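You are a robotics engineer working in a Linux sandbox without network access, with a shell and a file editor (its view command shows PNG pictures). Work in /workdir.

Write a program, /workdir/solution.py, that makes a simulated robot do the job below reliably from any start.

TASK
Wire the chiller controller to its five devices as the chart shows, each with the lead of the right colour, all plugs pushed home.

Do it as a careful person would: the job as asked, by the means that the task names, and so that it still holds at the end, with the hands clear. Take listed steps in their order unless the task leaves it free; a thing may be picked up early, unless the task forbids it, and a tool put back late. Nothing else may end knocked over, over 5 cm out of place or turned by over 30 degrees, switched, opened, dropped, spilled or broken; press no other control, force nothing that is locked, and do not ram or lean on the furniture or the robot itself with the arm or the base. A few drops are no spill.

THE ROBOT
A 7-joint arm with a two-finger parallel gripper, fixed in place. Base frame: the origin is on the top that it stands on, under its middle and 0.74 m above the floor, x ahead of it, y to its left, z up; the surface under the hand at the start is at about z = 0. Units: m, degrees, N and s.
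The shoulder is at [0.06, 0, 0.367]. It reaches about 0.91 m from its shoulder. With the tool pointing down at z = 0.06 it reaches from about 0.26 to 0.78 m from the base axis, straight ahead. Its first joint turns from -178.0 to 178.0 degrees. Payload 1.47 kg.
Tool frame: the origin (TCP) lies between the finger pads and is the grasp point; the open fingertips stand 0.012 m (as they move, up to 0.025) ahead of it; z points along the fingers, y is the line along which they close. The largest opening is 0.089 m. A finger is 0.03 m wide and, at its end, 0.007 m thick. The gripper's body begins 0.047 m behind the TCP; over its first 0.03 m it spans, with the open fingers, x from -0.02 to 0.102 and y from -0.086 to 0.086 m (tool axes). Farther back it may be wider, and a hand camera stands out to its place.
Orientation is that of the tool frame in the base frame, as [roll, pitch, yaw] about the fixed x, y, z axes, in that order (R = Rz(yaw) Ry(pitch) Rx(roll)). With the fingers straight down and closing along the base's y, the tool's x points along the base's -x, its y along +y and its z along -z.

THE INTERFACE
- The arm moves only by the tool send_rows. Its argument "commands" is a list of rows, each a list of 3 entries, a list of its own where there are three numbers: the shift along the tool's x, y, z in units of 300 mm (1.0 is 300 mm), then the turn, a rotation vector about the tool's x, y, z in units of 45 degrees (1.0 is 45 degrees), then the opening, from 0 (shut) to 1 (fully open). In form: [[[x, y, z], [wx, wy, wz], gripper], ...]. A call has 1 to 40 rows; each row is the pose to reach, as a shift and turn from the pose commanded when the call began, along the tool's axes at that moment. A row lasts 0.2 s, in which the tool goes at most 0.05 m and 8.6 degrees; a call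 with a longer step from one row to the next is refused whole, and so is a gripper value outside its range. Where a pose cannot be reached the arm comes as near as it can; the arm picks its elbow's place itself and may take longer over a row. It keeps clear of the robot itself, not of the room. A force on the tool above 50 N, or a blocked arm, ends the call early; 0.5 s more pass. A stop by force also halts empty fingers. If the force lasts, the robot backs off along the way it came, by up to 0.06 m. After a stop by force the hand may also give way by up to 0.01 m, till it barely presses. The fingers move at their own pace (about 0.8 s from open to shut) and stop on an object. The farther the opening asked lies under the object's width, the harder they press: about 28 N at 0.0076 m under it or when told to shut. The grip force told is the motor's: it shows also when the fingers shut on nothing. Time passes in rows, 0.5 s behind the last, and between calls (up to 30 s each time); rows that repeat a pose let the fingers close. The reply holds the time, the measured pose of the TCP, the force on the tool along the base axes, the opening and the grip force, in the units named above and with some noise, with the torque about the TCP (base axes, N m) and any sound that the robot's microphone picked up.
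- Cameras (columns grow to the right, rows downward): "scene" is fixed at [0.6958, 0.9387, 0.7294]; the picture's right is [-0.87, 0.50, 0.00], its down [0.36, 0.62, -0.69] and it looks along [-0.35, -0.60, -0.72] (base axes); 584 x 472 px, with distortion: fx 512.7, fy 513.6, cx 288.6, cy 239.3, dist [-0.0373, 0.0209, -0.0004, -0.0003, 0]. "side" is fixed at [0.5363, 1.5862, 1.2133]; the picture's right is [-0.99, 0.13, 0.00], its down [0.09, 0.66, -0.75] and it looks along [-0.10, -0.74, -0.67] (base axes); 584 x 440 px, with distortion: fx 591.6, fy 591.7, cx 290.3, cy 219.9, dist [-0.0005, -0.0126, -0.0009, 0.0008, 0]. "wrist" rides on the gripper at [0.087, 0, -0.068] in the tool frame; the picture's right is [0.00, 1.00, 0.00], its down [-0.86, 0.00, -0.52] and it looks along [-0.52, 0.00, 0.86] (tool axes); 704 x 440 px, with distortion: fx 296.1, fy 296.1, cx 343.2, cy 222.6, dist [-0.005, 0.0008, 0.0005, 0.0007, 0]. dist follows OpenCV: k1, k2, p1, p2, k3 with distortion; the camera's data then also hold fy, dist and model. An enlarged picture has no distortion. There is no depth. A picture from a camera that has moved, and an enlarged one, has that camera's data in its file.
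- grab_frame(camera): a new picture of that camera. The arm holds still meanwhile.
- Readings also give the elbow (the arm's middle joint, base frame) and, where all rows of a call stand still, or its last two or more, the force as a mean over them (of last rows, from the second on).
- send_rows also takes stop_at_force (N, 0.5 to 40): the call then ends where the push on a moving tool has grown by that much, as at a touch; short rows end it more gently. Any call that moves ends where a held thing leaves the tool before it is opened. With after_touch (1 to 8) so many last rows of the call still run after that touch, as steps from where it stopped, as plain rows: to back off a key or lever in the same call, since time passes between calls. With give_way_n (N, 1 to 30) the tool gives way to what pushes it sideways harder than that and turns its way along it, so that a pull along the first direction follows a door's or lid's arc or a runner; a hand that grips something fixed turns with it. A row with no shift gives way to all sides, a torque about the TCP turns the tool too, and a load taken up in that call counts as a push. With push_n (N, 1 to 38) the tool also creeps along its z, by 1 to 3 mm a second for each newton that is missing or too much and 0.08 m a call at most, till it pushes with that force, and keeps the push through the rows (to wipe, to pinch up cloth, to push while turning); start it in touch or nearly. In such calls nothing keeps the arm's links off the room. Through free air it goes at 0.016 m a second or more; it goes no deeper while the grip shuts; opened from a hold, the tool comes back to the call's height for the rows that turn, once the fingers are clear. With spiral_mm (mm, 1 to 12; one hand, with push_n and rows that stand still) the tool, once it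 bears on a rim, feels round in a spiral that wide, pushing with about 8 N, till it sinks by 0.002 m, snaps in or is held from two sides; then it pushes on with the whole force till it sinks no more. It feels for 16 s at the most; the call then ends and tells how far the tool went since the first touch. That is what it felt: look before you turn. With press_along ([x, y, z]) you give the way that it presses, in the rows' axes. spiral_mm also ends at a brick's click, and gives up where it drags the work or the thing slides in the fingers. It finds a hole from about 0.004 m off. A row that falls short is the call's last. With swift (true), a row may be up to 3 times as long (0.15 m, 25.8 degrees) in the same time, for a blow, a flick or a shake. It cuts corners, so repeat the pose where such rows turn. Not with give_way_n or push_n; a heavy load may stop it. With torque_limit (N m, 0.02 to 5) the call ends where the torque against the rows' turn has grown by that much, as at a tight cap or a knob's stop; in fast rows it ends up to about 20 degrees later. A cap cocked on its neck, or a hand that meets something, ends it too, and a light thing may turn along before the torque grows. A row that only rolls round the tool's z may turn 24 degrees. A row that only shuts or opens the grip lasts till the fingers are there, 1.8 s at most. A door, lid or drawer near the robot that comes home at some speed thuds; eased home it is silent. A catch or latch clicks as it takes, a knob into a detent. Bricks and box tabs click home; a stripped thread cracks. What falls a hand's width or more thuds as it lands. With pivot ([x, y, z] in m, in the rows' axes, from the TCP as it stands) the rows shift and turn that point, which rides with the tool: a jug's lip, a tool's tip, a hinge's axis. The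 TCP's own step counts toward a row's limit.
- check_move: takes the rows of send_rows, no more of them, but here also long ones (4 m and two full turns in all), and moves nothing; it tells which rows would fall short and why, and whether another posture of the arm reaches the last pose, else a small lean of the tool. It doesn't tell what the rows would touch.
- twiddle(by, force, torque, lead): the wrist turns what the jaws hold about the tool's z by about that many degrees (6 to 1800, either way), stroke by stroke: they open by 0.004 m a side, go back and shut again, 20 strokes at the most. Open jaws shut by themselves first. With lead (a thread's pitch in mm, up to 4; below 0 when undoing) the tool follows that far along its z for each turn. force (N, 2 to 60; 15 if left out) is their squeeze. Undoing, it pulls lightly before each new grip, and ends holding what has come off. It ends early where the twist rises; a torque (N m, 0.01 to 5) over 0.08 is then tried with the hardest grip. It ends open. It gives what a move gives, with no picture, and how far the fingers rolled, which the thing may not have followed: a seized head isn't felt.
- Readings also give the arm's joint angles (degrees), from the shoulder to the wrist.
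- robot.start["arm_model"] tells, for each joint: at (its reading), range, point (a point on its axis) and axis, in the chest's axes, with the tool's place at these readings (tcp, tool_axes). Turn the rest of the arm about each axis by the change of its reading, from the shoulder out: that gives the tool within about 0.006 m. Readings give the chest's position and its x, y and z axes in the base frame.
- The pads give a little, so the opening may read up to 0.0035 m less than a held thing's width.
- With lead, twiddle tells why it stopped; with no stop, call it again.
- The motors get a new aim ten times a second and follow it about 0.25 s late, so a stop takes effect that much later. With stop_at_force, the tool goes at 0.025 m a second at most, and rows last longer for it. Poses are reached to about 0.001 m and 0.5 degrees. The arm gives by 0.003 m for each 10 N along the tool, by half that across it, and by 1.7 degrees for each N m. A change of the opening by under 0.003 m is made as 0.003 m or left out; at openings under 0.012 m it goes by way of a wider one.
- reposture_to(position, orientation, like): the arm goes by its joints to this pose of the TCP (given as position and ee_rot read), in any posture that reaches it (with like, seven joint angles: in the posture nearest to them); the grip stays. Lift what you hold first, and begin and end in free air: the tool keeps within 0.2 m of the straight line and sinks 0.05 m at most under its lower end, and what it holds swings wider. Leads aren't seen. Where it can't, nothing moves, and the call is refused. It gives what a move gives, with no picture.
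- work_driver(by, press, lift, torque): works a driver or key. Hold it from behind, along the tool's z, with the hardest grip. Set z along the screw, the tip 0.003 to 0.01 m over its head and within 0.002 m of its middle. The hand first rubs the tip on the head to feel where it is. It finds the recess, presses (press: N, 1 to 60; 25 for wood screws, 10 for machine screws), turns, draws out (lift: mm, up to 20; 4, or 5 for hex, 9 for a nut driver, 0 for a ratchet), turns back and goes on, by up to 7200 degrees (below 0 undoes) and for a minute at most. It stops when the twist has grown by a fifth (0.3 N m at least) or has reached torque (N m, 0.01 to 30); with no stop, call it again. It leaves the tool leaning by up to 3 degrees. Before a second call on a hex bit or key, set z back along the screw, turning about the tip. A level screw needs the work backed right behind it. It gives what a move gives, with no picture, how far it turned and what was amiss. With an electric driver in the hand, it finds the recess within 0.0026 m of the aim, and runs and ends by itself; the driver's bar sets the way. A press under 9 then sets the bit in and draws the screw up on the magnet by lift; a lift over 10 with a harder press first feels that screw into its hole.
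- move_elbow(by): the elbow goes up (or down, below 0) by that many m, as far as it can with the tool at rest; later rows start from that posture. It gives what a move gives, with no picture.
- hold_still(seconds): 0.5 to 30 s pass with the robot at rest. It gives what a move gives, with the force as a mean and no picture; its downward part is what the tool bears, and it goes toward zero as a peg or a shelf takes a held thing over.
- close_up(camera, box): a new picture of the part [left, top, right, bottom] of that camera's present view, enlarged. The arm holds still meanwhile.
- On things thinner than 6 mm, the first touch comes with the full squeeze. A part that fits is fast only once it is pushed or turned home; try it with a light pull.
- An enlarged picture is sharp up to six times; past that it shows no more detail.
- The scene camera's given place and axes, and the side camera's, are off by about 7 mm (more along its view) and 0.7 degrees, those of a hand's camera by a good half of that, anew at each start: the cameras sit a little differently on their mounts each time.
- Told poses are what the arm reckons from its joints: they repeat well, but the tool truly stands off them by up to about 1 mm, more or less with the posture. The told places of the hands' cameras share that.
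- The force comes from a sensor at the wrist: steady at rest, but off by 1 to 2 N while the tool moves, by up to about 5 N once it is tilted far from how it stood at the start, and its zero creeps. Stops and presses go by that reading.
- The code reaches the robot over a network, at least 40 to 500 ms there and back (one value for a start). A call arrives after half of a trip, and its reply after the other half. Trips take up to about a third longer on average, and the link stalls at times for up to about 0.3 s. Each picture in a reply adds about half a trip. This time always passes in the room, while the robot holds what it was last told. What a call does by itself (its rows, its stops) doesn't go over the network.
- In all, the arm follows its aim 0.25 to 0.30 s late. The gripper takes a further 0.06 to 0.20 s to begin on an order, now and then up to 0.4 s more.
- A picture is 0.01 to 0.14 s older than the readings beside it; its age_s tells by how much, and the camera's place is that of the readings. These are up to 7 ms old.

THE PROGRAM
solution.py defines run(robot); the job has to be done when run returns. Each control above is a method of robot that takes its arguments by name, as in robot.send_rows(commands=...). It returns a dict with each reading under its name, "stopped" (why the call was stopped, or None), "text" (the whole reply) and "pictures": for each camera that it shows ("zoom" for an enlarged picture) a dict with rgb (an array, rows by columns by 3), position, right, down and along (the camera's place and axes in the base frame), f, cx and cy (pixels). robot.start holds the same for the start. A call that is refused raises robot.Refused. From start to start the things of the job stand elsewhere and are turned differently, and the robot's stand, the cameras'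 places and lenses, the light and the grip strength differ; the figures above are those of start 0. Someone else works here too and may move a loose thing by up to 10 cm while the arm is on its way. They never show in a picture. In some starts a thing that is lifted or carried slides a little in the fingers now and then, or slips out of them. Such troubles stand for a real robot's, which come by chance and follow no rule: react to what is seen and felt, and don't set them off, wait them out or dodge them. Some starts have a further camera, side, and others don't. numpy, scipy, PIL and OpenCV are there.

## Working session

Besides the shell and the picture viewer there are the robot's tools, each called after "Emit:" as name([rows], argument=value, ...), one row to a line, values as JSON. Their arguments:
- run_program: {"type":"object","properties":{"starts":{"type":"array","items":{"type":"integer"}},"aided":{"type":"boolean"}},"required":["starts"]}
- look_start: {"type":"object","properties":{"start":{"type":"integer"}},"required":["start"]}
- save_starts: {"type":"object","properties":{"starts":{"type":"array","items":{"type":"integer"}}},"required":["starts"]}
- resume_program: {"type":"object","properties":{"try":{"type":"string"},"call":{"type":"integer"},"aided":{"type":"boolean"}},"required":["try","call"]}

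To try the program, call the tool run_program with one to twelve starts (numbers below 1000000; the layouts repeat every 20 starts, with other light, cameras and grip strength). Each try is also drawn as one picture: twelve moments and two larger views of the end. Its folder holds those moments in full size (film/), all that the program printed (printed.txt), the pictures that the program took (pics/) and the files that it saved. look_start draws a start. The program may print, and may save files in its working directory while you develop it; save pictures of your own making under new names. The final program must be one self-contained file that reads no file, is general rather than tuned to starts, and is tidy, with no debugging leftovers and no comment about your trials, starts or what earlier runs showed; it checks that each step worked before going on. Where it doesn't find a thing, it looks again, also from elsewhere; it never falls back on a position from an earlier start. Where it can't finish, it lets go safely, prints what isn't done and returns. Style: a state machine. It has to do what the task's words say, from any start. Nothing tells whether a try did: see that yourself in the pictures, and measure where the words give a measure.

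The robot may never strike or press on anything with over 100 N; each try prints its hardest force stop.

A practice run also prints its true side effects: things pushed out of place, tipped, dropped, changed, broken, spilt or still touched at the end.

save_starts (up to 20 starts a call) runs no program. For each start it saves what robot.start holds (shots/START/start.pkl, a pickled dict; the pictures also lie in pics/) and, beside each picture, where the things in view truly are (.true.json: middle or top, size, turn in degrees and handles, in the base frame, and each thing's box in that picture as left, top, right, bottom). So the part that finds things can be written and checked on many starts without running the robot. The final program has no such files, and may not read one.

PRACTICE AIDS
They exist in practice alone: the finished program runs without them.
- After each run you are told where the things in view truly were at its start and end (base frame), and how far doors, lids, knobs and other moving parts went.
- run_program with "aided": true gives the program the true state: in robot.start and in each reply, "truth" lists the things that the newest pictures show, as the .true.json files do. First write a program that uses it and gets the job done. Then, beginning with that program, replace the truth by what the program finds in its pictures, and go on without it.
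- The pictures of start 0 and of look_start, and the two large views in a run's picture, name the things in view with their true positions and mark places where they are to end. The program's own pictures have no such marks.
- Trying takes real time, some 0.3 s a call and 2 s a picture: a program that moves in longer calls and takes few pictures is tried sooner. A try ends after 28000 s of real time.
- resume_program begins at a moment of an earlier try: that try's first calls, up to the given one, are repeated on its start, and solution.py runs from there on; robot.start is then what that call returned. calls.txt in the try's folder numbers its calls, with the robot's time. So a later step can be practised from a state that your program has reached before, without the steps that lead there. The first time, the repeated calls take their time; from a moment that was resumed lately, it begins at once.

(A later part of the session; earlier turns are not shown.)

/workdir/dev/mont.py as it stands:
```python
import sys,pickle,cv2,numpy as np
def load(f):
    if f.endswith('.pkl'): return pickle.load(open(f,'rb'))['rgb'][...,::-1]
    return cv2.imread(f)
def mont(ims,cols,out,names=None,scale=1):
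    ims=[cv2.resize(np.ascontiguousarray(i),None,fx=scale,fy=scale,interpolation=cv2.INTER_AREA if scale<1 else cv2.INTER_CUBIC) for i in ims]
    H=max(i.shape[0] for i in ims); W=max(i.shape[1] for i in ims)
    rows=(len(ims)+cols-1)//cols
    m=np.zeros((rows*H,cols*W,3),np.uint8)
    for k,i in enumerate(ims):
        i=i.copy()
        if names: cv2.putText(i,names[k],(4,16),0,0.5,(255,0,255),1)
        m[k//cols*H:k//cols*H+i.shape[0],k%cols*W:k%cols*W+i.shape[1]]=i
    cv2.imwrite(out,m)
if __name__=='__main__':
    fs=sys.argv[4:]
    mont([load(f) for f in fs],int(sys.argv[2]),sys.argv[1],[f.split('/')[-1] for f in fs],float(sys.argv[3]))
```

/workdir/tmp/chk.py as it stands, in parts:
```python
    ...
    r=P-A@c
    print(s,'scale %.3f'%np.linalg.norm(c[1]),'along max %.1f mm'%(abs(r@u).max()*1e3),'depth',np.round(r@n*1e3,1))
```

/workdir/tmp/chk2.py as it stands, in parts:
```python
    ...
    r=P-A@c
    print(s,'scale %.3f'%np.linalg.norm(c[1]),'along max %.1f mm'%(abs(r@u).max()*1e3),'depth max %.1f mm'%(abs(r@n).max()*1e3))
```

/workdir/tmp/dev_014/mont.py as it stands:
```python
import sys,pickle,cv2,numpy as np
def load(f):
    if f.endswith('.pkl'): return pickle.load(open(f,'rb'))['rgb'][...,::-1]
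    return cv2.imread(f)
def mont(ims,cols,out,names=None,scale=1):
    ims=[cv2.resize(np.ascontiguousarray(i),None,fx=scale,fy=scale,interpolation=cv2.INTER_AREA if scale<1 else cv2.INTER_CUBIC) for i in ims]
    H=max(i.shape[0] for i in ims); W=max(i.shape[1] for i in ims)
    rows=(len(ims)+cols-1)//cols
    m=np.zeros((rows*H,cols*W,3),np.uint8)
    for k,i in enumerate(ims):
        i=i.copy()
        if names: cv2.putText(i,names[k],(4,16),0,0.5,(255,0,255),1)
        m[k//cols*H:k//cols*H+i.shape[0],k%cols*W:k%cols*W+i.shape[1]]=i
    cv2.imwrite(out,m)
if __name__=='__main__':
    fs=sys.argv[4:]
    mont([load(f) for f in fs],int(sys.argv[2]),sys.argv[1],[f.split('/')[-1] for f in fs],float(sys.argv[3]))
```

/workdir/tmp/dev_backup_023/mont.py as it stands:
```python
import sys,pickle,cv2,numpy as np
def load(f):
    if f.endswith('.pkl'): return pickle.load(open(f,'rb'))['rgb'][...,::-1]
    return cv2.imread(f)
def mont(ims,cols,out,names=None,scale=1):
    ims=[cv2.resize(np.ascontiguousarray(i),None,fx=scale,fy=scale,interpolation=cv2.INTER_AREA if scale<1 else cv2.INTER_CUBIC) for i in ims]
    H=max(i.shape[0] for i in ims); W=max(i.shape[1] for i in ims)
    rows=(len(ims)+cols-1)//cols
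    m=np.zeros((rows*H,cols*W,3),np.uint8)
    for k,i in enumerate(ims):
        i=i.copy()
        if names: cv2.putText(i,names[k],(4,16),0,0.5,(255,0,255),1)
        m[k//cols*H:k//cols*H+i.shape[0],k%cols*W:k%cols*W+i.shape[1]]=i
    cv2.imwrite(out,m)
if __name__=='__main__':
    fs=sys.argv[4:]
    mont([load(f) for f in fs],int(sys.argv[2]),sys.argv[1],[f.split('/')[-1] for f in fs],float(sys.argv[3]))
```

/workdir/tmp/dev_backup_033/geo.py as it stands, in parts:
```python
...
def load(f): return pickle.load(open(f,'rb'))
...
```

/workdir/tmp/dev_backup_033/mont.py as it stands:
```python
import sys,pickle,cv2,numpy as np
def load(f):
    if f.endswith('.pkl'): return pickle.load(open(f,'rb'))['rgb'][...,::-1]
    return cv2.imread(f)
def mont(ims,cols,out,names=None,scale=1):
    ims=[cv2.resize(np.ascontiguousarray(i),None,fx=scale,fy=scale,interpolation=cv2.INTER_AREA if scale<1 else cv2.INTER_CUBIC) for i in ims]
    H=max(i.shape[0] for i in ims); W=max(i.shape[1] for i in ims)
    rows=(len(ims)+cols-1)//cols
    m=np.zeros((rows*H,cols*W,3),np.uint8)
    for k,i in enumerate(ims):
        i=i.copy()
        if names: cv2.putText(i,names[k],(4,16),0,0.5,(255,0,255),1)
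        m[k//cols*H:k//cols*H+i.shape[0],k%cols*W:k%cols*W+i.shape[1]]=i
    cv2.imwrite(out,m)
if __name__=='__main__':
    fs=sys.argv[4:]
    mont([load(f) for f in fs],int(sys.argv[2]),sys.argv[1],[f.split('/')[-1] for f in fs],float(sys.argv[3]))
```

Emit:
run_program(starts=[130,131,132,133,134,135,136,137,138,139], aided=false)

```text
start 130: the program ran to its end; ended at 774 s after 369 calls; force stops 0; side effects: none; picture: runs/038_start130/film.png
truly, at the start (base frame, m): red lead middle [0.433, 0.316, 0.003]; red plug middle [0.589, 0.472, 0.007], turned -45.0 degrees; red plug middle [0.278, 0.161, 0.007], turned -45.0 degrees; blue lead middle [0.322, 0.292, 0.003]; blue plug middle [0.424, 0.487, 0.007], turned 146.0 degrees; blue plug middle [0.221, 0.096, 0.007], turned -26.0 degrees; black lead middle [0.505, 0.346, 0.003]; black plug middle [0.663, 0.5, 0.007], turned -46.0 degrees; black plug middle [0.346, 0.195, 0.007], turned 134.0 degrees; green lead middle [0.391, 0.381, 0.005]; green plug middle [0.539, 0.542, 0.007], turned -38.0 degrees; green plug middle [0.23, 0.231, 0.007], turned 137.0 degrees; yellow lead middle [0.413, 0.367, 0.004]; yellow plug middle [0.578, 0.51, 0.007], turned 135.0 degrees; yellow plug middle [0.221, 0.271, 0.007], turned -79.0 degrees; wiring chart middle [0.687, 0.036, 0.133], turned -134.0 degrees
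truly, at the end (base frame, m): red lead middle [0.564, 0.478, 0.018]; red plug middle [0.714, 0.481, 0.04], turned 44.0 degrees; red plug middle [0.562, 0.329, 0.04], turned 47.0 degrees; blue lead middle [0.485, 0.408, 0.019]; blue plug middle [0.627, 0.395, 0.04], turned 38.0 degrees; blue plug middle [0.505, 0.273, 0.04], turned -137.0 degrees; black lead middle [0.388, 0.305, 0.017]; black plug middle [0.393, 0.161, 0.04], turned -127.0 degrees; black plug middle [0.533, 0.301, 0.04], turned -139.0 degrees; green lead middle [0.318, 0.243, 0.022]; green plug middle [0.341, 0.108, 0.04], turned 45.0 degrees; green plug middle [0.449, 0.216, 0.04], turned 45.0 degrees; yellow lead middle [0.313, 0.211, 0.023]; yellow plug middle [0.281, 0.048, 0.04], turned -65.0 degrees; yellow plug middle [0.477, 0.244, 0.04], turned 47.0 degrees
All five leads are wired and pushed home.

start 131: the program ran to its end; ended at 738 s after 391 calls; force stops 0; side effects: none; picture: runs/038_start131/film.png
truly, at the start (base frame, m): red lead middle [0.39, 0.172, 0.004]; red plug middle [0.546, 0.325, 0.007], turned -40.0 degrees; red plug middle [0.222, 0.03, 0.007], turned 131.0 degrees; blue lead middle [0.339, 0.281, 0.007]; blue plug middle [0.464, 0.461, 0.007], turned -40.0 degrees; blue plug middle [0.212, 0.102, 0.007], turned 143.0 degrees; black lead middle [0.535, 0.297, 0.003]; black plug middle [0.676, 0.466, 0.007], turned -40.0 degrees; black plug middle [0.392, 0.13, 0.007], turned 140.0 degrees; green lead middle [0.408, 0.325, 0.003]; green plug middle [0.566, 0.477, 0.007], turned -46.0 degrees; green plug middle [0.242, 0.181, 0.007], turned 131.0 degrees; yellow lead middle [0.448, 0.25, 0.004]; yellow plug middle [0.576, 0.428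, 0.007], turned 140.0 degrees; yellow plug middle [0.317, 0.074, 0.007], turned -43.0 degrees
truly, at the end (base frame, m): red lead middle [0.599, 0.444, 0.019]; red plug middle [0.748, 0.447, 0.04], turned 44.0 degrees; red plug middle [0.597, 0.294, 0.04], turned 65.0 degrees; blue lead middle [0.522, 0.375, 0.021]; blue plug middle [0.662, 0.359, 0.04], turned -134.0 degrees; blue plug middle [0.541, 0.237, 0.04], turned -135.0 degrees; black lead middle [0.425, 0.273, 0.019]; black plug middle [0.569, 0.266, 0.039], turned -132.0 degrees; black plug middle [0.429, 0.126, 0.04], turned -136.0 degrees; green lead middle [0.356, 0.209, 0.021]; green plug middle [0.376, 0.072, 0.04], turned 60.0 degrees; green plug middle [0.484, 0.181, 0.04], turned -144.0 degrees; yellow lead middle [0.349, 0.176, 0.019]; yellow plug middle [0.316, 0.012, 0.04], turned 41.0 degrees; yellow plug middle [0.512, 0.209, 0.04], turned 48.0 degrees; wiring chart middle [0.749, 0.071, 0.133], turned -133.0 degrees
lay_out: reposture_to was refused: it found no way there; nothing moved
put_down: reposture_to was refused: it found no way there; nothing moved
All five leads are wired and pushed home.

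start 132: the program ran to its end; ended at 700 s after 371 calls; force stops 0; side effects: none; picture: runs/038_start132/film.png
truly, at the start (base frame, m): red lead middle [0.363, 0.387, 0.003]; red plug middle [0.518, 0.542, 0.007], turned -45.0 degrees; red plug middle [0.207, 0.231, 0.007], turned -45.0 degrees; blue lead middle [0.304, 0.527, 0.003]; blue plug middle [0.474, 0.667, 0.007], turned 129.0 degrees; blue plug middle [0.134, 0.388, 0.007], turned -50.0 degrees; black lead middle [0.449, 0.431, 0.003]; black plug middle [0.603, 0.588, 0.007], turned -45.0 degrees; black plug middle [0.294, 0.276, 0.007], turned 135.0 degrees; green lead middle [0.281, 0.419, 0.003]; green plug middle [0.427, 0.583, 0.007], turned -42.0 degrees; green plug middle [0.133, 0.257, 0.007], turned 138.0 degrees; yellow lead middle [0.371, 0.463, 0.003]; yellow plug middle [0.519, 0.626, 0.007], turned 138.0 degrees; yellow plug middle [0.224, 0.3, 0.007], turned -42.0 degrees
truly, at the end (base frame, m): red lead middle [0.493, 0.549, 0.019]; red plug middle [0.643, 0.552, 0.04], turned 45.0 degrees; red plug middle [0.491, 0.4, 0.04], turned 46.0 degrees; blue lead middle [0.419, 0.483, 0.02]; blue plug middle [0.434, 0.343, 0.041], turned 56.0 degrees; blue plug middle [0.556, 0.465, 0.04], turned -155.0 degrees; black lead middle [0.318, 0.377, 0.018]; black plug middle [0.323, 0.232, 0.04], turned -135.0 degrees; black plug middle [0.463, 0.372, 0.04], turned -136.0 degrees; green lead middle [0.249, 0.314, 0.02]; green plug middle [0.27, 0.178, 0.04], turned 48.0 degrees; green plug middle [0.378, 0.287, 0.041], turned -126.0 degrees; yellow lead middle [0.242, 0.282, 0.023]; yellow plug middle [0.21, 0.119, 0.04], turned -137.0 degrees; yellow plug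 middle [0.406, 0.315, 0.04], turned 51.0 degrees
All five leads are wired and pushed home.

start 133: the program ran to its end; ended at 682 s after 365 calls; force stops 0; side effects: none; picture: runs/038_start133/film.png
truly, at the start (base frame, m): red lead middle [0.288, -0.421, 0.003]; red plug middle [0.451, -0.569, 0.007], turned 48.0 degrees; red plug middle [0.125, -0.273, 0.007], turned -132.0 degrees; blue lead middle [0.392, -0.328, 0.003]; blue plug middle [0.555, -0.475, 0.007], turned 47.0 degrees; blue plug middle [0.229, -0.18, 0.007], turned -132.0 degrees; black lead middle [0.359, -0.516, 0.003]; black plug middle [0.527, -0.658, 0.007], turned -131.0 degrees; black plug middle [0.194, -0.372, 0.007], turned 49.0 degrees; green lead middle [0.418, -0.461, 0.003]; green plug middle [0.56, -0.629, 0.007], turned -141.0 degrees; green plug middle [0.278, -0.292, 0.007], turned 40.0 degrees; yellow lead middle [0.323, -0.422, 0.005]; yellow plug middle [0.432, -0.611, 0.007], turned -163.0 degrees; yellow plug middle [0.178, -0.259, 0.007], turned 47.0 degrees
truly, at the end (base frame, m): red lead middle [0.479, -0.565, 0.018]; red plug middle [0.481, -0.714, 0.04], turned -46.0 degrees; red plug middle [0.329, -0.562, 0.04], turned -45.0 degrees; blue lead middle [0.413, -0.491, 0.019]; blue plug middle [0.273, -0.505, 0.04], turned -42.0 degrees; blue plug middle [0.394, -0.627, 0.04], turned 115.0 degrees; black lead middle [0.309, -0.392, 0.017]; black plug middle [0.161, -0.394, 0.04], turned -53.0 degrees; black plug middle [0.301, -0.534, 0.04], turned 134.0 degrees; green lead middle [0.243, -0.319, 0.02]; green plug middle [0.108, -0.341, 0.04], turned -40.0 degrees; green plug middle [0.216, -0.449, 0.04], turned 128.0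 degrees; yellow lead middle [0.211, -0.313, 0.022]; yellow plug middle [0.048, -0.281, 0.04], turned 136.0 degrees; yellow plug middle [0.244, -0.477, 0.04], turned 133.0 degrees
All five leads are wired and pushed home.

start 134: the program ran to its end; ended at 781 s after 399 calls; force stops 0; side effects: none; picture: runs/038_start134/film.png
truly, at the start (base frame, m): red lead middle [0.379, 0.31, 0.003]; red plug middle [0.525, 0.474, 0.007], turned -41.0 degrees; red plug middle [0.232, 0.146, 0.007], turned -41.0 degrees; blue lead middle [0.347, 0.512, 0.003]; blue plug middle [0.505, 0.665, 0.007], turned 134.0 degrees; blue plug middle [0.189, 0.36, 0.007], turned -46.0 degrees; black lead middle [0.504, 0.408, 0.003]; black plug middle [0.65, 0.573, 0.007], turned -42.0 degrees; black plug middle [0.356, 0.246, 0.007], turned 138.0 degrees; green lead middle [0.313, 0.414, 0.003]; green plug middle [0.478, 0.56, 0.007], turned -49.0 degrees; green plug middle [0.147, 0.271, 0.007], turned 131.0 degrees; yellow lead middle [0.411, 0.423, 0.003]; yellow plug middle [0.563, 0.582, 0.007], turned 136.0 degrees; yellow plug middle [0.259, 0.265, 0.007], turned -44.0 degrees
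truly, at the end (base frame, m): red lead middle [0.529, 0.515, 0.019]; red plug middle [0.678, 0.517, 0.04], turned 44.0 degrees; red plug middle [0.526, 0.365, 0.04], turned 42.0 degrees; blue lead middle [0.454, 0.448, 0.019]; blue plug middle [0.47, 0.308, 0.04], turned 46.0 degrees; blue plug middle [0.592, 0.43, 0.04], turned 67.0 degrees; black lead middle [0.354, 0.342, 0.018]; black plug middle [0.498, 0.336, 0.04], turned 45.0 degrees; black plug middle [0.358, 0.196, 0.04], turned 44.0 degrees; green lead middle [0.283, 0.278, 0.02]; green plug middle [0.305, 0.143, 0.04], turned 49.0 degrees; green plug middle [0.413, 0.252, 0.04], turned 48.0 degrees; yellow lead middle [0.277, 0.247, 0.023]; yellow plug middle [0.245, 0.083, 0.04], turned -139.0 degrees; yellow plug middle [0.441, 0.28, 0.04], turned 48.0 degrees; wiring chart middle [0.682, 0.146, 0.133], turned -133.0 degrees
All five leads are wired and pushed home.

start 135: the program ran to its end; ended at 680 s after 367 calls; force stops 0; side effects: none; picture: runs/038_start135/film.png
truly, at the start (base frame, m): red lead middle [0.458, 0.254, 0.003]; red plug middle [0.603, 0.419, 0.007], turned -41.0 degrees; red plug middle [0.312, 0.089, 0.007], turned -41.0 degrees; blue lead middle [0.475, 0.438, 0.003]; blue plug middle [0.632, 0.59, 0.007], turned 138.0 degrees; blue plug middle [0.314, 0.289, 0.007], turned -42.0 degrees; black lead middle [0.544, 0.324, 0.003]; black plug middle [0.691, 0.487, 0.007], turned -42.0 degrees; black plug middle [0.395, 0.163, 0.007], turned 138.0 degrees; green lead middle [0.387, 0.281, 0.004]; green plug middle [0.465, 0.483, 0.007], turned -15.0 degrees; green plug middle [0.259, 0.106, 0.007], turned 138.0 degrees; yellow lead middle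 [0.43, 0.366, 0.004]; yellow plug middle [0.524, 0.56, 0.007], turned -11.0 degrees; yellow plug middle [0.297, 0.193, 0.007], turned 142.0 degrees; wiring chart middle [0.719, 0.034, 0.133], turned -133.0 degrees
truly, at the end (base frame, m): red lead middle [0.601, 0.445, 0.019]; red plug middle [0.597, 0.294, 0.04], turned -137.0 degrees; red plug middle [0.749, 0.446, 0.04], turned -133.0 degrees; blue lead middle [0.526, 0.378, 0.02]; blue plug middle [0.541, 0.237, 0.04], turned 47.0 degrees; blue plug middle [0.662, 0.359, 0.04], turned 71.0 degrees; black lead middle [0.426, 0.273, 0.017]; black plug middle [0.429, 0.126, 0.04], turned -121.0 degrees; black plug middle [0.569, 0.266, 0.04], turned -139.0 degrees; green lead middle [0.354, 0.208, 0.021]; green plug middle [0.484, 0.181, 0.04], turned 47.0 degrees; green plug middle [0.376, 0.073, 0.04], turned -130.0 degrees; yellow lead middle [0.348, 0.176, 0.022]; yellow plug middle [0.316, 0.013, 0.04], turned -135.0 degrees; yellow plug middle [0.512, 0.209, 0.04], turned -137.0 degrees; wiring chart middle [0.719, 0.034, 0.133], turned -133.0 degrees
All five leads are wired and pushed home.

start 136: the program ran to its end; ended at 792 s after 406 calls; force stops 0; side effects: none; picture: runs/038_start136/film.png
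truly, at the start (base frame, m): red lead middle [0.426, 0.182, 0.005]; red plug middle [0.586, 0.333, 0.007], turned -56.0 degrees; red plug middle [0.282, 0.017, 0.007], turned 140.0 degrees; blue lead middle [0.445, 0.407, 0.003]; blue plug middle [0.629, 0.524, 0.007], turned -54.0 degrees; blue plug middle [0.282, 0.266, 0.007], turned 144.0 degrees; black lead middle [0.483, 0.283, 0.003]; black plug middle [0.621, 0.453, 0.007], turned -37.0 degrees; black plug middle [0.335, 0.12, 0.007], turned 137.0 degrees; green lead middle [0.379, 0.309, 0.004]; green plug middle [0.521, 0.477, 0.007], turned -43.0 degrees; green plug middle [0.231, 0.147, 0.007], turned 137.0 degrees; yellow lead middle [0.551, 0.324, 0.003]; yellow plug middle [0.684, 0.499, 0.007], turned -35.0 degrees; yellow plug middle [0.415, 0.151, 0.007], turned -37.0 degrees
truly, at the end (base frame, m): red lead middle [0.561, 0.406, 0.02]; red plug middle [0.714, 0.41, 0.04], turned 47.0 degrees; red plug middle [0.561, 0.259, 0.039], turned -149.0 degrees; blue lead middle [0.489, 0.34, 0.02]; blue plug middle [0.505, 0.202, 0.04], turned 50.0 degrees; blue plug middle [0.627, 0.323, 0.04], turned -132.0 degrees; black lead middle [0.389, 0.236, 0.018]; black plug middle [0.393, 0.09, 0.04], turned 44.0 degrees; black plug middle [0.533, 0.23, 0.04], turned -142.0 degrees; green lead middle [0.317, 0.171, 0.02]; green plug middle [0.449, 0.145, 0.04], turned -128.0 degrees; green plug middle [0.341, 0.037, 0.04], turned -129.0 degrees; yellow lead middle [0.313, 0.137, 0.025]; yellow plug middle [0.28, -0.023, 0.04], turned -135.0 degrees; yellow plug middle [0.477, 0.173, 0.04], turned -135.0 degrees; wiring chart middle [0.725, 0.037, 0.133], turned -138.0 degrees
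tug: the fingers came down on something
All five leads are wired and pushed home.

start 137: the program ran to its end; ended at 723 s after 383 calls; force stops 0; side effects: none; picture: runs/038_start137/film.png
truly, at the start (base frame, m): red lead middle [0.424, 0.224, 0.003]; red plug middle [0.58, 0.372, 0.007], turned 150.0 degrees; red plug middle [0.243, 0.101, 0.007], turned 38.0 degrees; blue lead middle [0.397, 0.417, 0.003]; blue plug middle [0.573, 0.548, 0.007], turned 126.0 degrees; blue plug middle [0.221, 0.285, 0.007], turned -53.0 degrees; black lead middle [0.511, 0.257, 0.004]; black plug middle [0.649, 0.427, 0.011], turned -37.0 degrees; black plug middle [0.364, 0.094, 0.007], turned 140.0 degrees; green lead middle [0.54, 0.37, 0.003]; green plug middle [0.73, 0.48, 0.007], turned -58.0 degrees; green plug middle [0.351, 0.26, 0.007], turned 129.0 degrees; yellow lead middle [0.405, 0.227, 0.006]; yellow plug middle [0.518, 0.415, 0.007], turned -28.0 degrees; yellow plug middle [0.266, 0.058, 0.007], turned 135.0 degrees
truly, at the end (base frame, m): red lead middle [0.601, 0.444, 0.018]; red plug middle [0.749, 0.446, 0.04], turned 44.0 degrees; red plug middle [0.597, 0.294, 0.04], turned 45.0 degrees; blue lead middle [0.525, 0.377, 0.02]; blue plug middle [0.541, 0.237, 0.04], turned 45.0 degrees; blue plug middle [0.662, 0.359, 0.04], turned 46.0 degrees; black lead middle [0.423, 0.271, 0.018]; black plug middle [0.429, 0.126, 0.04], turned -47.0 degrees; black plug middle [0.569, 0.266, 0.04], turned -136.0 degrees; green lead middle [0.353, 0.207, 0.022]; green plug middle [0.376, 0.073, 0.04], turned -139.0 degrees; green plug middle [0.484, 0.181, 0.04], turned -136.0 degrees; yellow lead middle [0.347, 0.175,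 0.025]; yellow plug middle [0.512, 0.209, 0.04], turned -136.0 degrees; yellow plug middle [0.316, 0.013, 0.04], turned -108.0 degrees
pick: the fingers did not close on the plug alone
All five leads are wired and pushed home.

start 138: the program ran to its end; ended at 768 s after 385 calls; force stops 0; side effects: none; picture: runs/038_start138/film.png
truly, at the start (base frame, m): red lead middle [0.429, 0.239, 0.003]; red plug middle [0.583, 0.396, 0.007], turned -44.0 degrees; red plug middle [0.275, 0.082, 0.007], turned -44.0 degrees; blue lead middle [0.299, 0.241, 0.003]; blue plug middle [0.433, 0.415, 0.007], turned 142.0 degrees; blue plug middle [0.165, 0.067, 0.007], turned -33.0 degrees; black lead middle [0.499, 0.249, 0.003]; black plug middle [0.658, 0.401, 0.007], turned -47.0 degrees; black plug middle [0.338, 0.099, 0.007], turned 133.0 degrees; green lead middle [0.387, 0.289, 0.003]; green plug middle [0.539, 0.448, 0.007], turned -45.0 degrees; green plug middle [0.241, 0.125, 0.007], turned 141.0 degrees; yellow lead middle [0.436, 0.319, 0.003]; yellow plug middle [0.588, 0.478, 0.007], turned 136.0 degrees; yellow plug middle [0.284, 0.16, 0.007], turned -44.0 degrees; wiring chart middle [0.757, 0.044, 0.133], turned -136.0 degrees
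truly, at the end (base frame, m): red lead middle [0.568, 0.411, 0.017]; red plug middle [0.562, 0.259, 0.04], turned -125.0 degrees; red plug middle [0.714, 0.411, 0.04], turned -137.0 degrees; blue lead middle [0.484, 0.335, 0.019]; blue plug middle [0.627, 0.324, 0.04], turned 1.0 degrees; blue plug middle [0.505, 0.202, 0.04], turned -141.0 degrees; black lead middle [0.383, 0.231, 0.018]; black plug middle [0.533, 0.23, 0.04], turned -133.0 degrees; black plug middle [0.393, 0.09, 0.04], turned -138.0 degrees; green lead middle [0.315, 0.168, 0.018]; green plug middle [0.341, 0.037, 0.04], turned -130.0 degrees; green plug middle [0.449, 0.146, 0.04], turned -138.0 degrees; yellow lead middle [0.321, 0.143, 0.028]; yellow plug middle [0.477, 0.174, 0.04], turned 46.0 degrees; yellow plug middle [0.281, -0.023, 0.04], turned 43.0 degrees
All five leads are wired and pushed home.

start 139: the program ran to its end; ended at 726 s after 383 calls; force stops 0; side effects: none; picture: runs/038_start139/film.png
truly, at the start (base frame, m): red lead middle [0.417, 0.233, 0.003]; red plug middle [0.573, 0.388, 0.007], turned 135.0 degrees; red plug middle [0.263, 0.075, 0.007], turned -41.0 degrees; blue lead middle [0.307, 0.221, 0.004]; blue plug middle [0.419, 0.41, 0.007], turned -74.0 degrees; blue plug middle [0.194, 0.033, 0.007], turned 149.0 degrees; black lead middle [0.53, 0.306, 0.003]; black plug middle [0.68, 0.467, 0.007], turned -43.0 degrees; black plug middle [0.378, 0.148, 0.007], turned 137.0 degrees; green lead middle [0.336, 0.309, 0.003]; green plug middle [0.512, 0.44, 0.007], turned -54.0 degrees; green plug middle [0.158, 0.18, 0.007], turned 126.0 degrees; yellow lead middle [0.403, 0.261, 0.004]; yellow plug middle [0.55, 0.423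, 0.007], turned -45.0 degrees; yellow plug middle [0.288, 0.077, 0.008], turned 166.0 degrees; wiring chart middle [0.735, 0.034, 0.133], turned -139.0 degrees
truly, at the end (base frame, m): red lead middle [0.565, 0.409, 0.018]; red plug middle [0.714, 0.411, 0.04], turned 44.0 degrees; red plug middle [0.562, 0.259, 0.04], turned 44.0 degrees; blue lead middle [0.488, 0.34, 0.02]; blue plug middle [0.627, 0.324, 0.04], turned 45.0 degrees; blue plug middle [0.505, 0.202, 0.04], turned 42.0 degrees; black lead middle [0.389, 0.236, 0.017]; black plug middle [0.394, 0.09, 0.04], turned -123.0 degrees; black plug middle [0.533, 0.23, 0.04], turned -137.0 degrees; green lead middle [0.317, 0.17, 0.022]; green plug middle [0.449, 0.145, 0.04], turned 45.0 degrees; green plug middle [0.34, 0.037, 0.04], turned 45.0 degrees; yellow lead middle [0.314, 0.142, 0.025]; yellow plug middle [0.281, -0.023, 0.04], turned 45.0 degrees; yellow plug middle [0.477, 0.174, 0.04], turned 44.0 degrees
All five leads are wired and pushed home.
```

```bash
cd /workdir; python - <<'E'
import re
s=open('tmp/chk2.py').read()
new='''D={
130:[(.714,.481),(.562,.329),(.627,.395),(.505,.273),(.393,.161),(.533,.301),(.341,.108),(.449,.216),(.281,.048),(.477,.244)],
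131:[(.748,.447),(.597,.294),(.662,.359),(.541,.237),(.429,.126),(.569,.266),(.376,.072),(.484,.181),(.316,.012),(.512,.209)],
132:[(.643,.552),(.491,.4),(.556,.465),(.434,.343),(.323,.232),(.463,.372),(.27,.178),(.378,.287),(.21,.119),(.406,.315)],
133:[(.481,-.714),(.329,-.562),(.394,-.627),(.273,-.505),(.161,-.394),(.301,-.534),(.108,-.341),(.216,-.449),(.048,-.281),(.244,-.477)],
134:[(.678,.517),(.526,.365),(.592,.43),(.47,.308),(.358,.196),(.498,.336),(.305,.143),(.413,.252),(.245,.083),(.441,.28)],
135:[(.749,.446),(.597,.294),(.662,.359),(.541,.237),(.429,.126),(.569,.266),(.376,.073),(.484,.181),(.316,.013),(.512,.209)],
136:[(.714,.41),(.561,.259),(.627,.323),(.505,.202),(.393,.09),(.533,.23),(.341,.037),(.449,.145),(.28,-.023),(.477,.173)],
137:[(.749,.446),(.597,.294),(.662,.359),(.541,.237),(.429,.126),(.569,.266),(.376,.073),(.484,.181),(.316,.013),(.512,.209)],
138:[(.714,.411),(.562,.259),(.627,.324),(.505,.202),(.393,.09),(.533,.23),(.341,.037),(.449,.146),(.281,-.023),(.477,.174)],
139:[(.714,.411),(.562,.259),(.627,.324),(.505,.202),(.394,.09),(.533,.23),(.34,.037),(.449,.145),(.281,-.023),(.477,.174)]}
'''
s=s[:s.index('D={')]+new+s[s.index('for s,P'):].replace("'depth max %.1f mm'%(abs(r@n).max()*1e3)","'depth',np.round(r@n*1e3,1)")
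open('tmp/chk3.py','w').write(s)
E
python tmp/chk3.py; python dev/mont.py tmp/m.png 5 0.36 $(ls runs/038_start131/pics/*_zoom.png | tail -10) $(ls runs/038_start136/pics/*_zoom.png | tail -10)
```

```text
130 scale 1.000 along max 0.6 mm depth [ 0.4  0.3 -0.4 -0.4 -0.5 -0.4  0.2  0.3  0.2  0.3]
131 scale 1.000 along max 0.4 mm depth [-0.7  0.2  0.4  0.7 -0.4  0.1  0.1 -0.2 -0.1 -0.1]
132 scale 0.999 along max 0.6 mm depth [ 0.1 -0.   0.  -0.1 -0.1 -0.   0.5 -0.1 -0.2 -0.1]
133 scale 0.999 along max 0.4 mm depth [ 0.1  0.1  0.1 -0.6  0.1  0.1  0.1  0.1  0.1  0.1]
134 scale 1.001 along max 0.5 mm depth [-0.2 -0.3  0.4  0.3  0.2  0.3  0.1 -0.5  0.  -0.4]
135 scale 0.999 along max 0.4 mm depth [-0.1 -0.1 -0.1  0.6 -0.1 -0.1 -0.1 -0.1 -0.1 -0.1]
136 scale 1.000 along max 0.4 mm depth [ 0.3 -1.   0.4 -0.3 -0.2 -0.3  0.5  0.4 -0.2  0.4]
137 scale 0.999 along max 0.4 mm depth [-0.1 -0.1 -0.1  0.6 -0.1 -0.1 -0.1 -0.1 -0.1 -0.1]
138 scale 1.000 along max 0.7 mm depth [ 0.2 -0.   0.1 -0.1 -0.3 -0.1  0.3 -0.2  0.2 -0.2]
139 scale 1.001 along max 0.7 mm depth [ 0.1 -0.1  0.  -0.2  0.3 -0.1 -0.4  0.4  0.2 -0.2]
```

View /workdir/tmp/m.png

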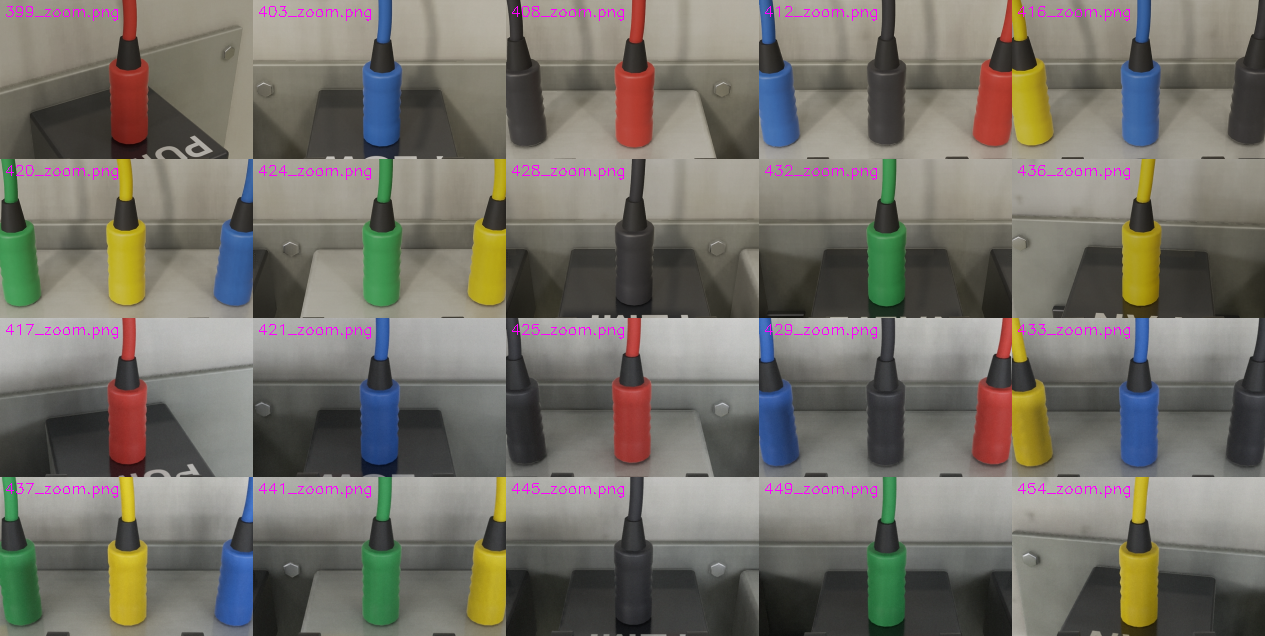

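View /workdir/runs/038_start131/film.png

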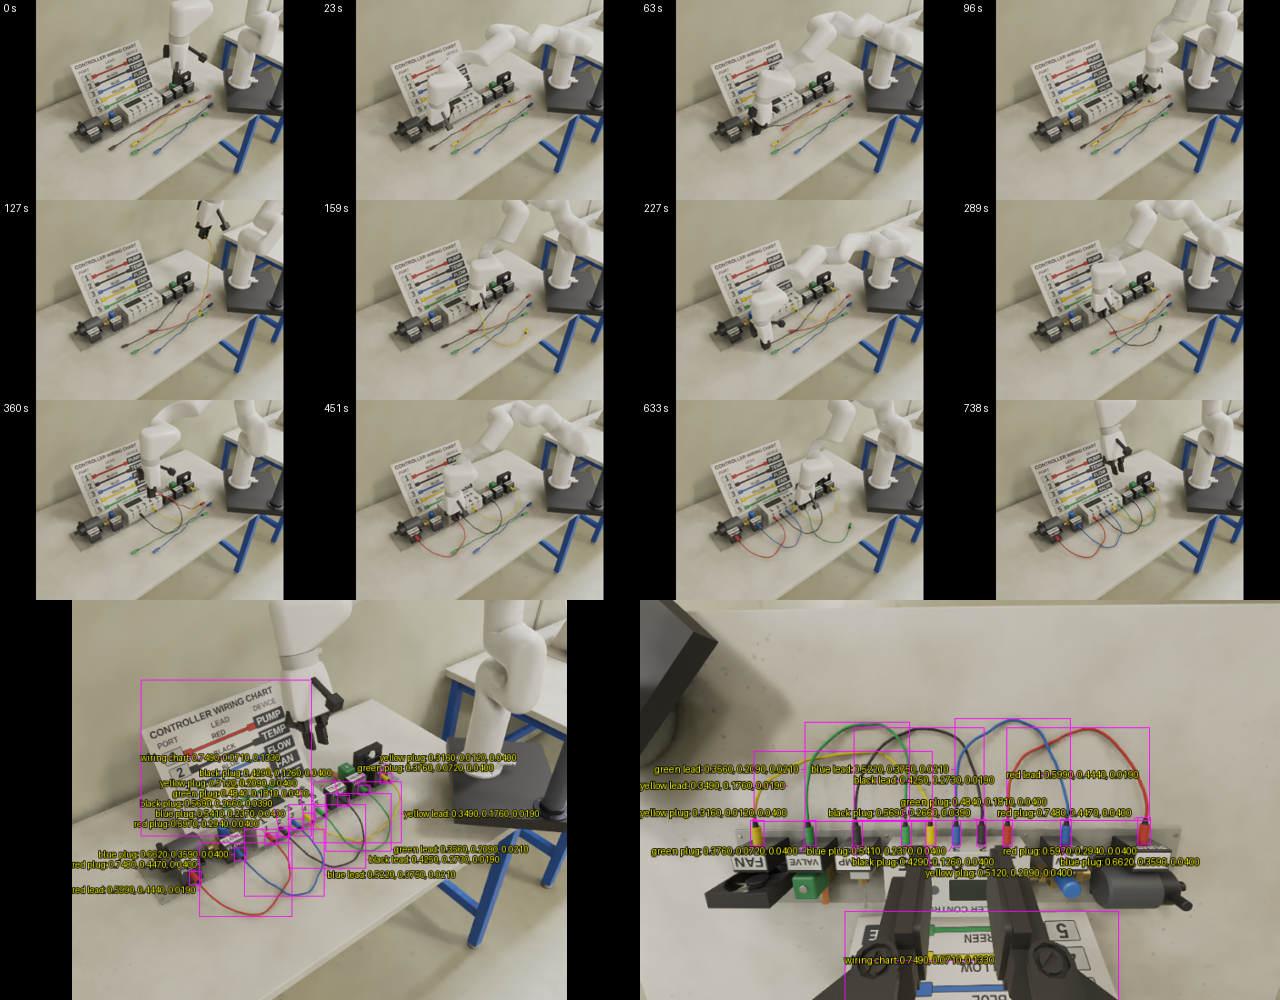

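```bash
cd /workdir; python - <<'E'
import glob,json,numpy as np
for run,target in (('038_start131',(.749,.446,.04)),('038_start136',(.562,.259,.04))):
    calls=[l.split() for l in open(f'runs/{run}/calls.txt')]
    cu=[int(c[0]) for c in calls if c[3]=='close_up']
    pics=sorted(glob.glob(f'runs/{run}/pics/*_zoom.json'))
    print(run,len(cu),len(pics))
    for n,p in zip(cu,pics):
        d=json.load(open(p)); v=np.array(target)-d['position']; z=v@d['along']
        u=(d['cx']+d['f']*(v@d['right'])/z, d['cy']+d['f']*(v@d['down'])/z)
        if z<.2 and abs(u[0]-352)<90 and abs(u[1]-220)<260 and n>40: print('  call',n,p[-13:],np.round(u),round(z,3),' before:',[(c[0],round(float(c[1])-float(calls[int(c[0])-2][1]),1)) for c in calls[n-11:n-1]])
E
```

```text
038_start131 86 86
  call 189 229_zoom.json [330.  27.] 0.138  before: [('179', 8.9), ('180', 1.9), ('181', 3.1), ('182', 2.5), ('183', 4.1), ('184', 1.8), ('185', 1.9), ('186', 0.1), ('187', 2.7), ('188', 2.4)]
  call 199 240_zoom.json [332. 263.] 0.179  before: [('189', 0.1), ('190', 2.2), ('191', 2.7), ('192', 2.6), ('193', 2.7), ('194', 2.6), ('195', 1.9), ('196', 1.9), ('197', 1.4), ('198', 1.7)]
  call 349 399_zoom.json [336. 258.] 0.17  before: [('339', 2.7), ('340', 2.7), ('341', 1.8), ('342', 1.9), ('343', 1.2), ('344', 1.7), ('345', 0.1), ('346', 1.4), ('347', 2.7), ('348', 1.1)]
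038_start136 92 92
  call 78 097_zoom.json [379. 102.] 0.134  before: [('68', 1.8), ('69', 3.2), ('70', 1.9), ('71', 1.1), ('72', 3.9), ('73', 2.0), ('74', 1.9), ('75', 0.2), ('76', 2.3), ('77', 2.0)]
  call 87 108_zoom.json [365. 291.] 0.171  before: [('77', 2.0), ('78', 0.2), ('79', 1.8), ('80', 2.7), ('81', 2.7), ('82', 2.8), ('83', 1.9), ('84', 1.9), ('85', 1.5), ('86', 1.7)]
  call 376 425_zoom.json [364. 288.] 0.17  before: [('366', 3.1), ('367', 1.2), ('368', 0.3), ('369', 1.4), ('370', 1.5), ('371', 1.1), ('372', 0.2), ('373', 1.4), ('374', 1.6), ('375', 1.1)]
```

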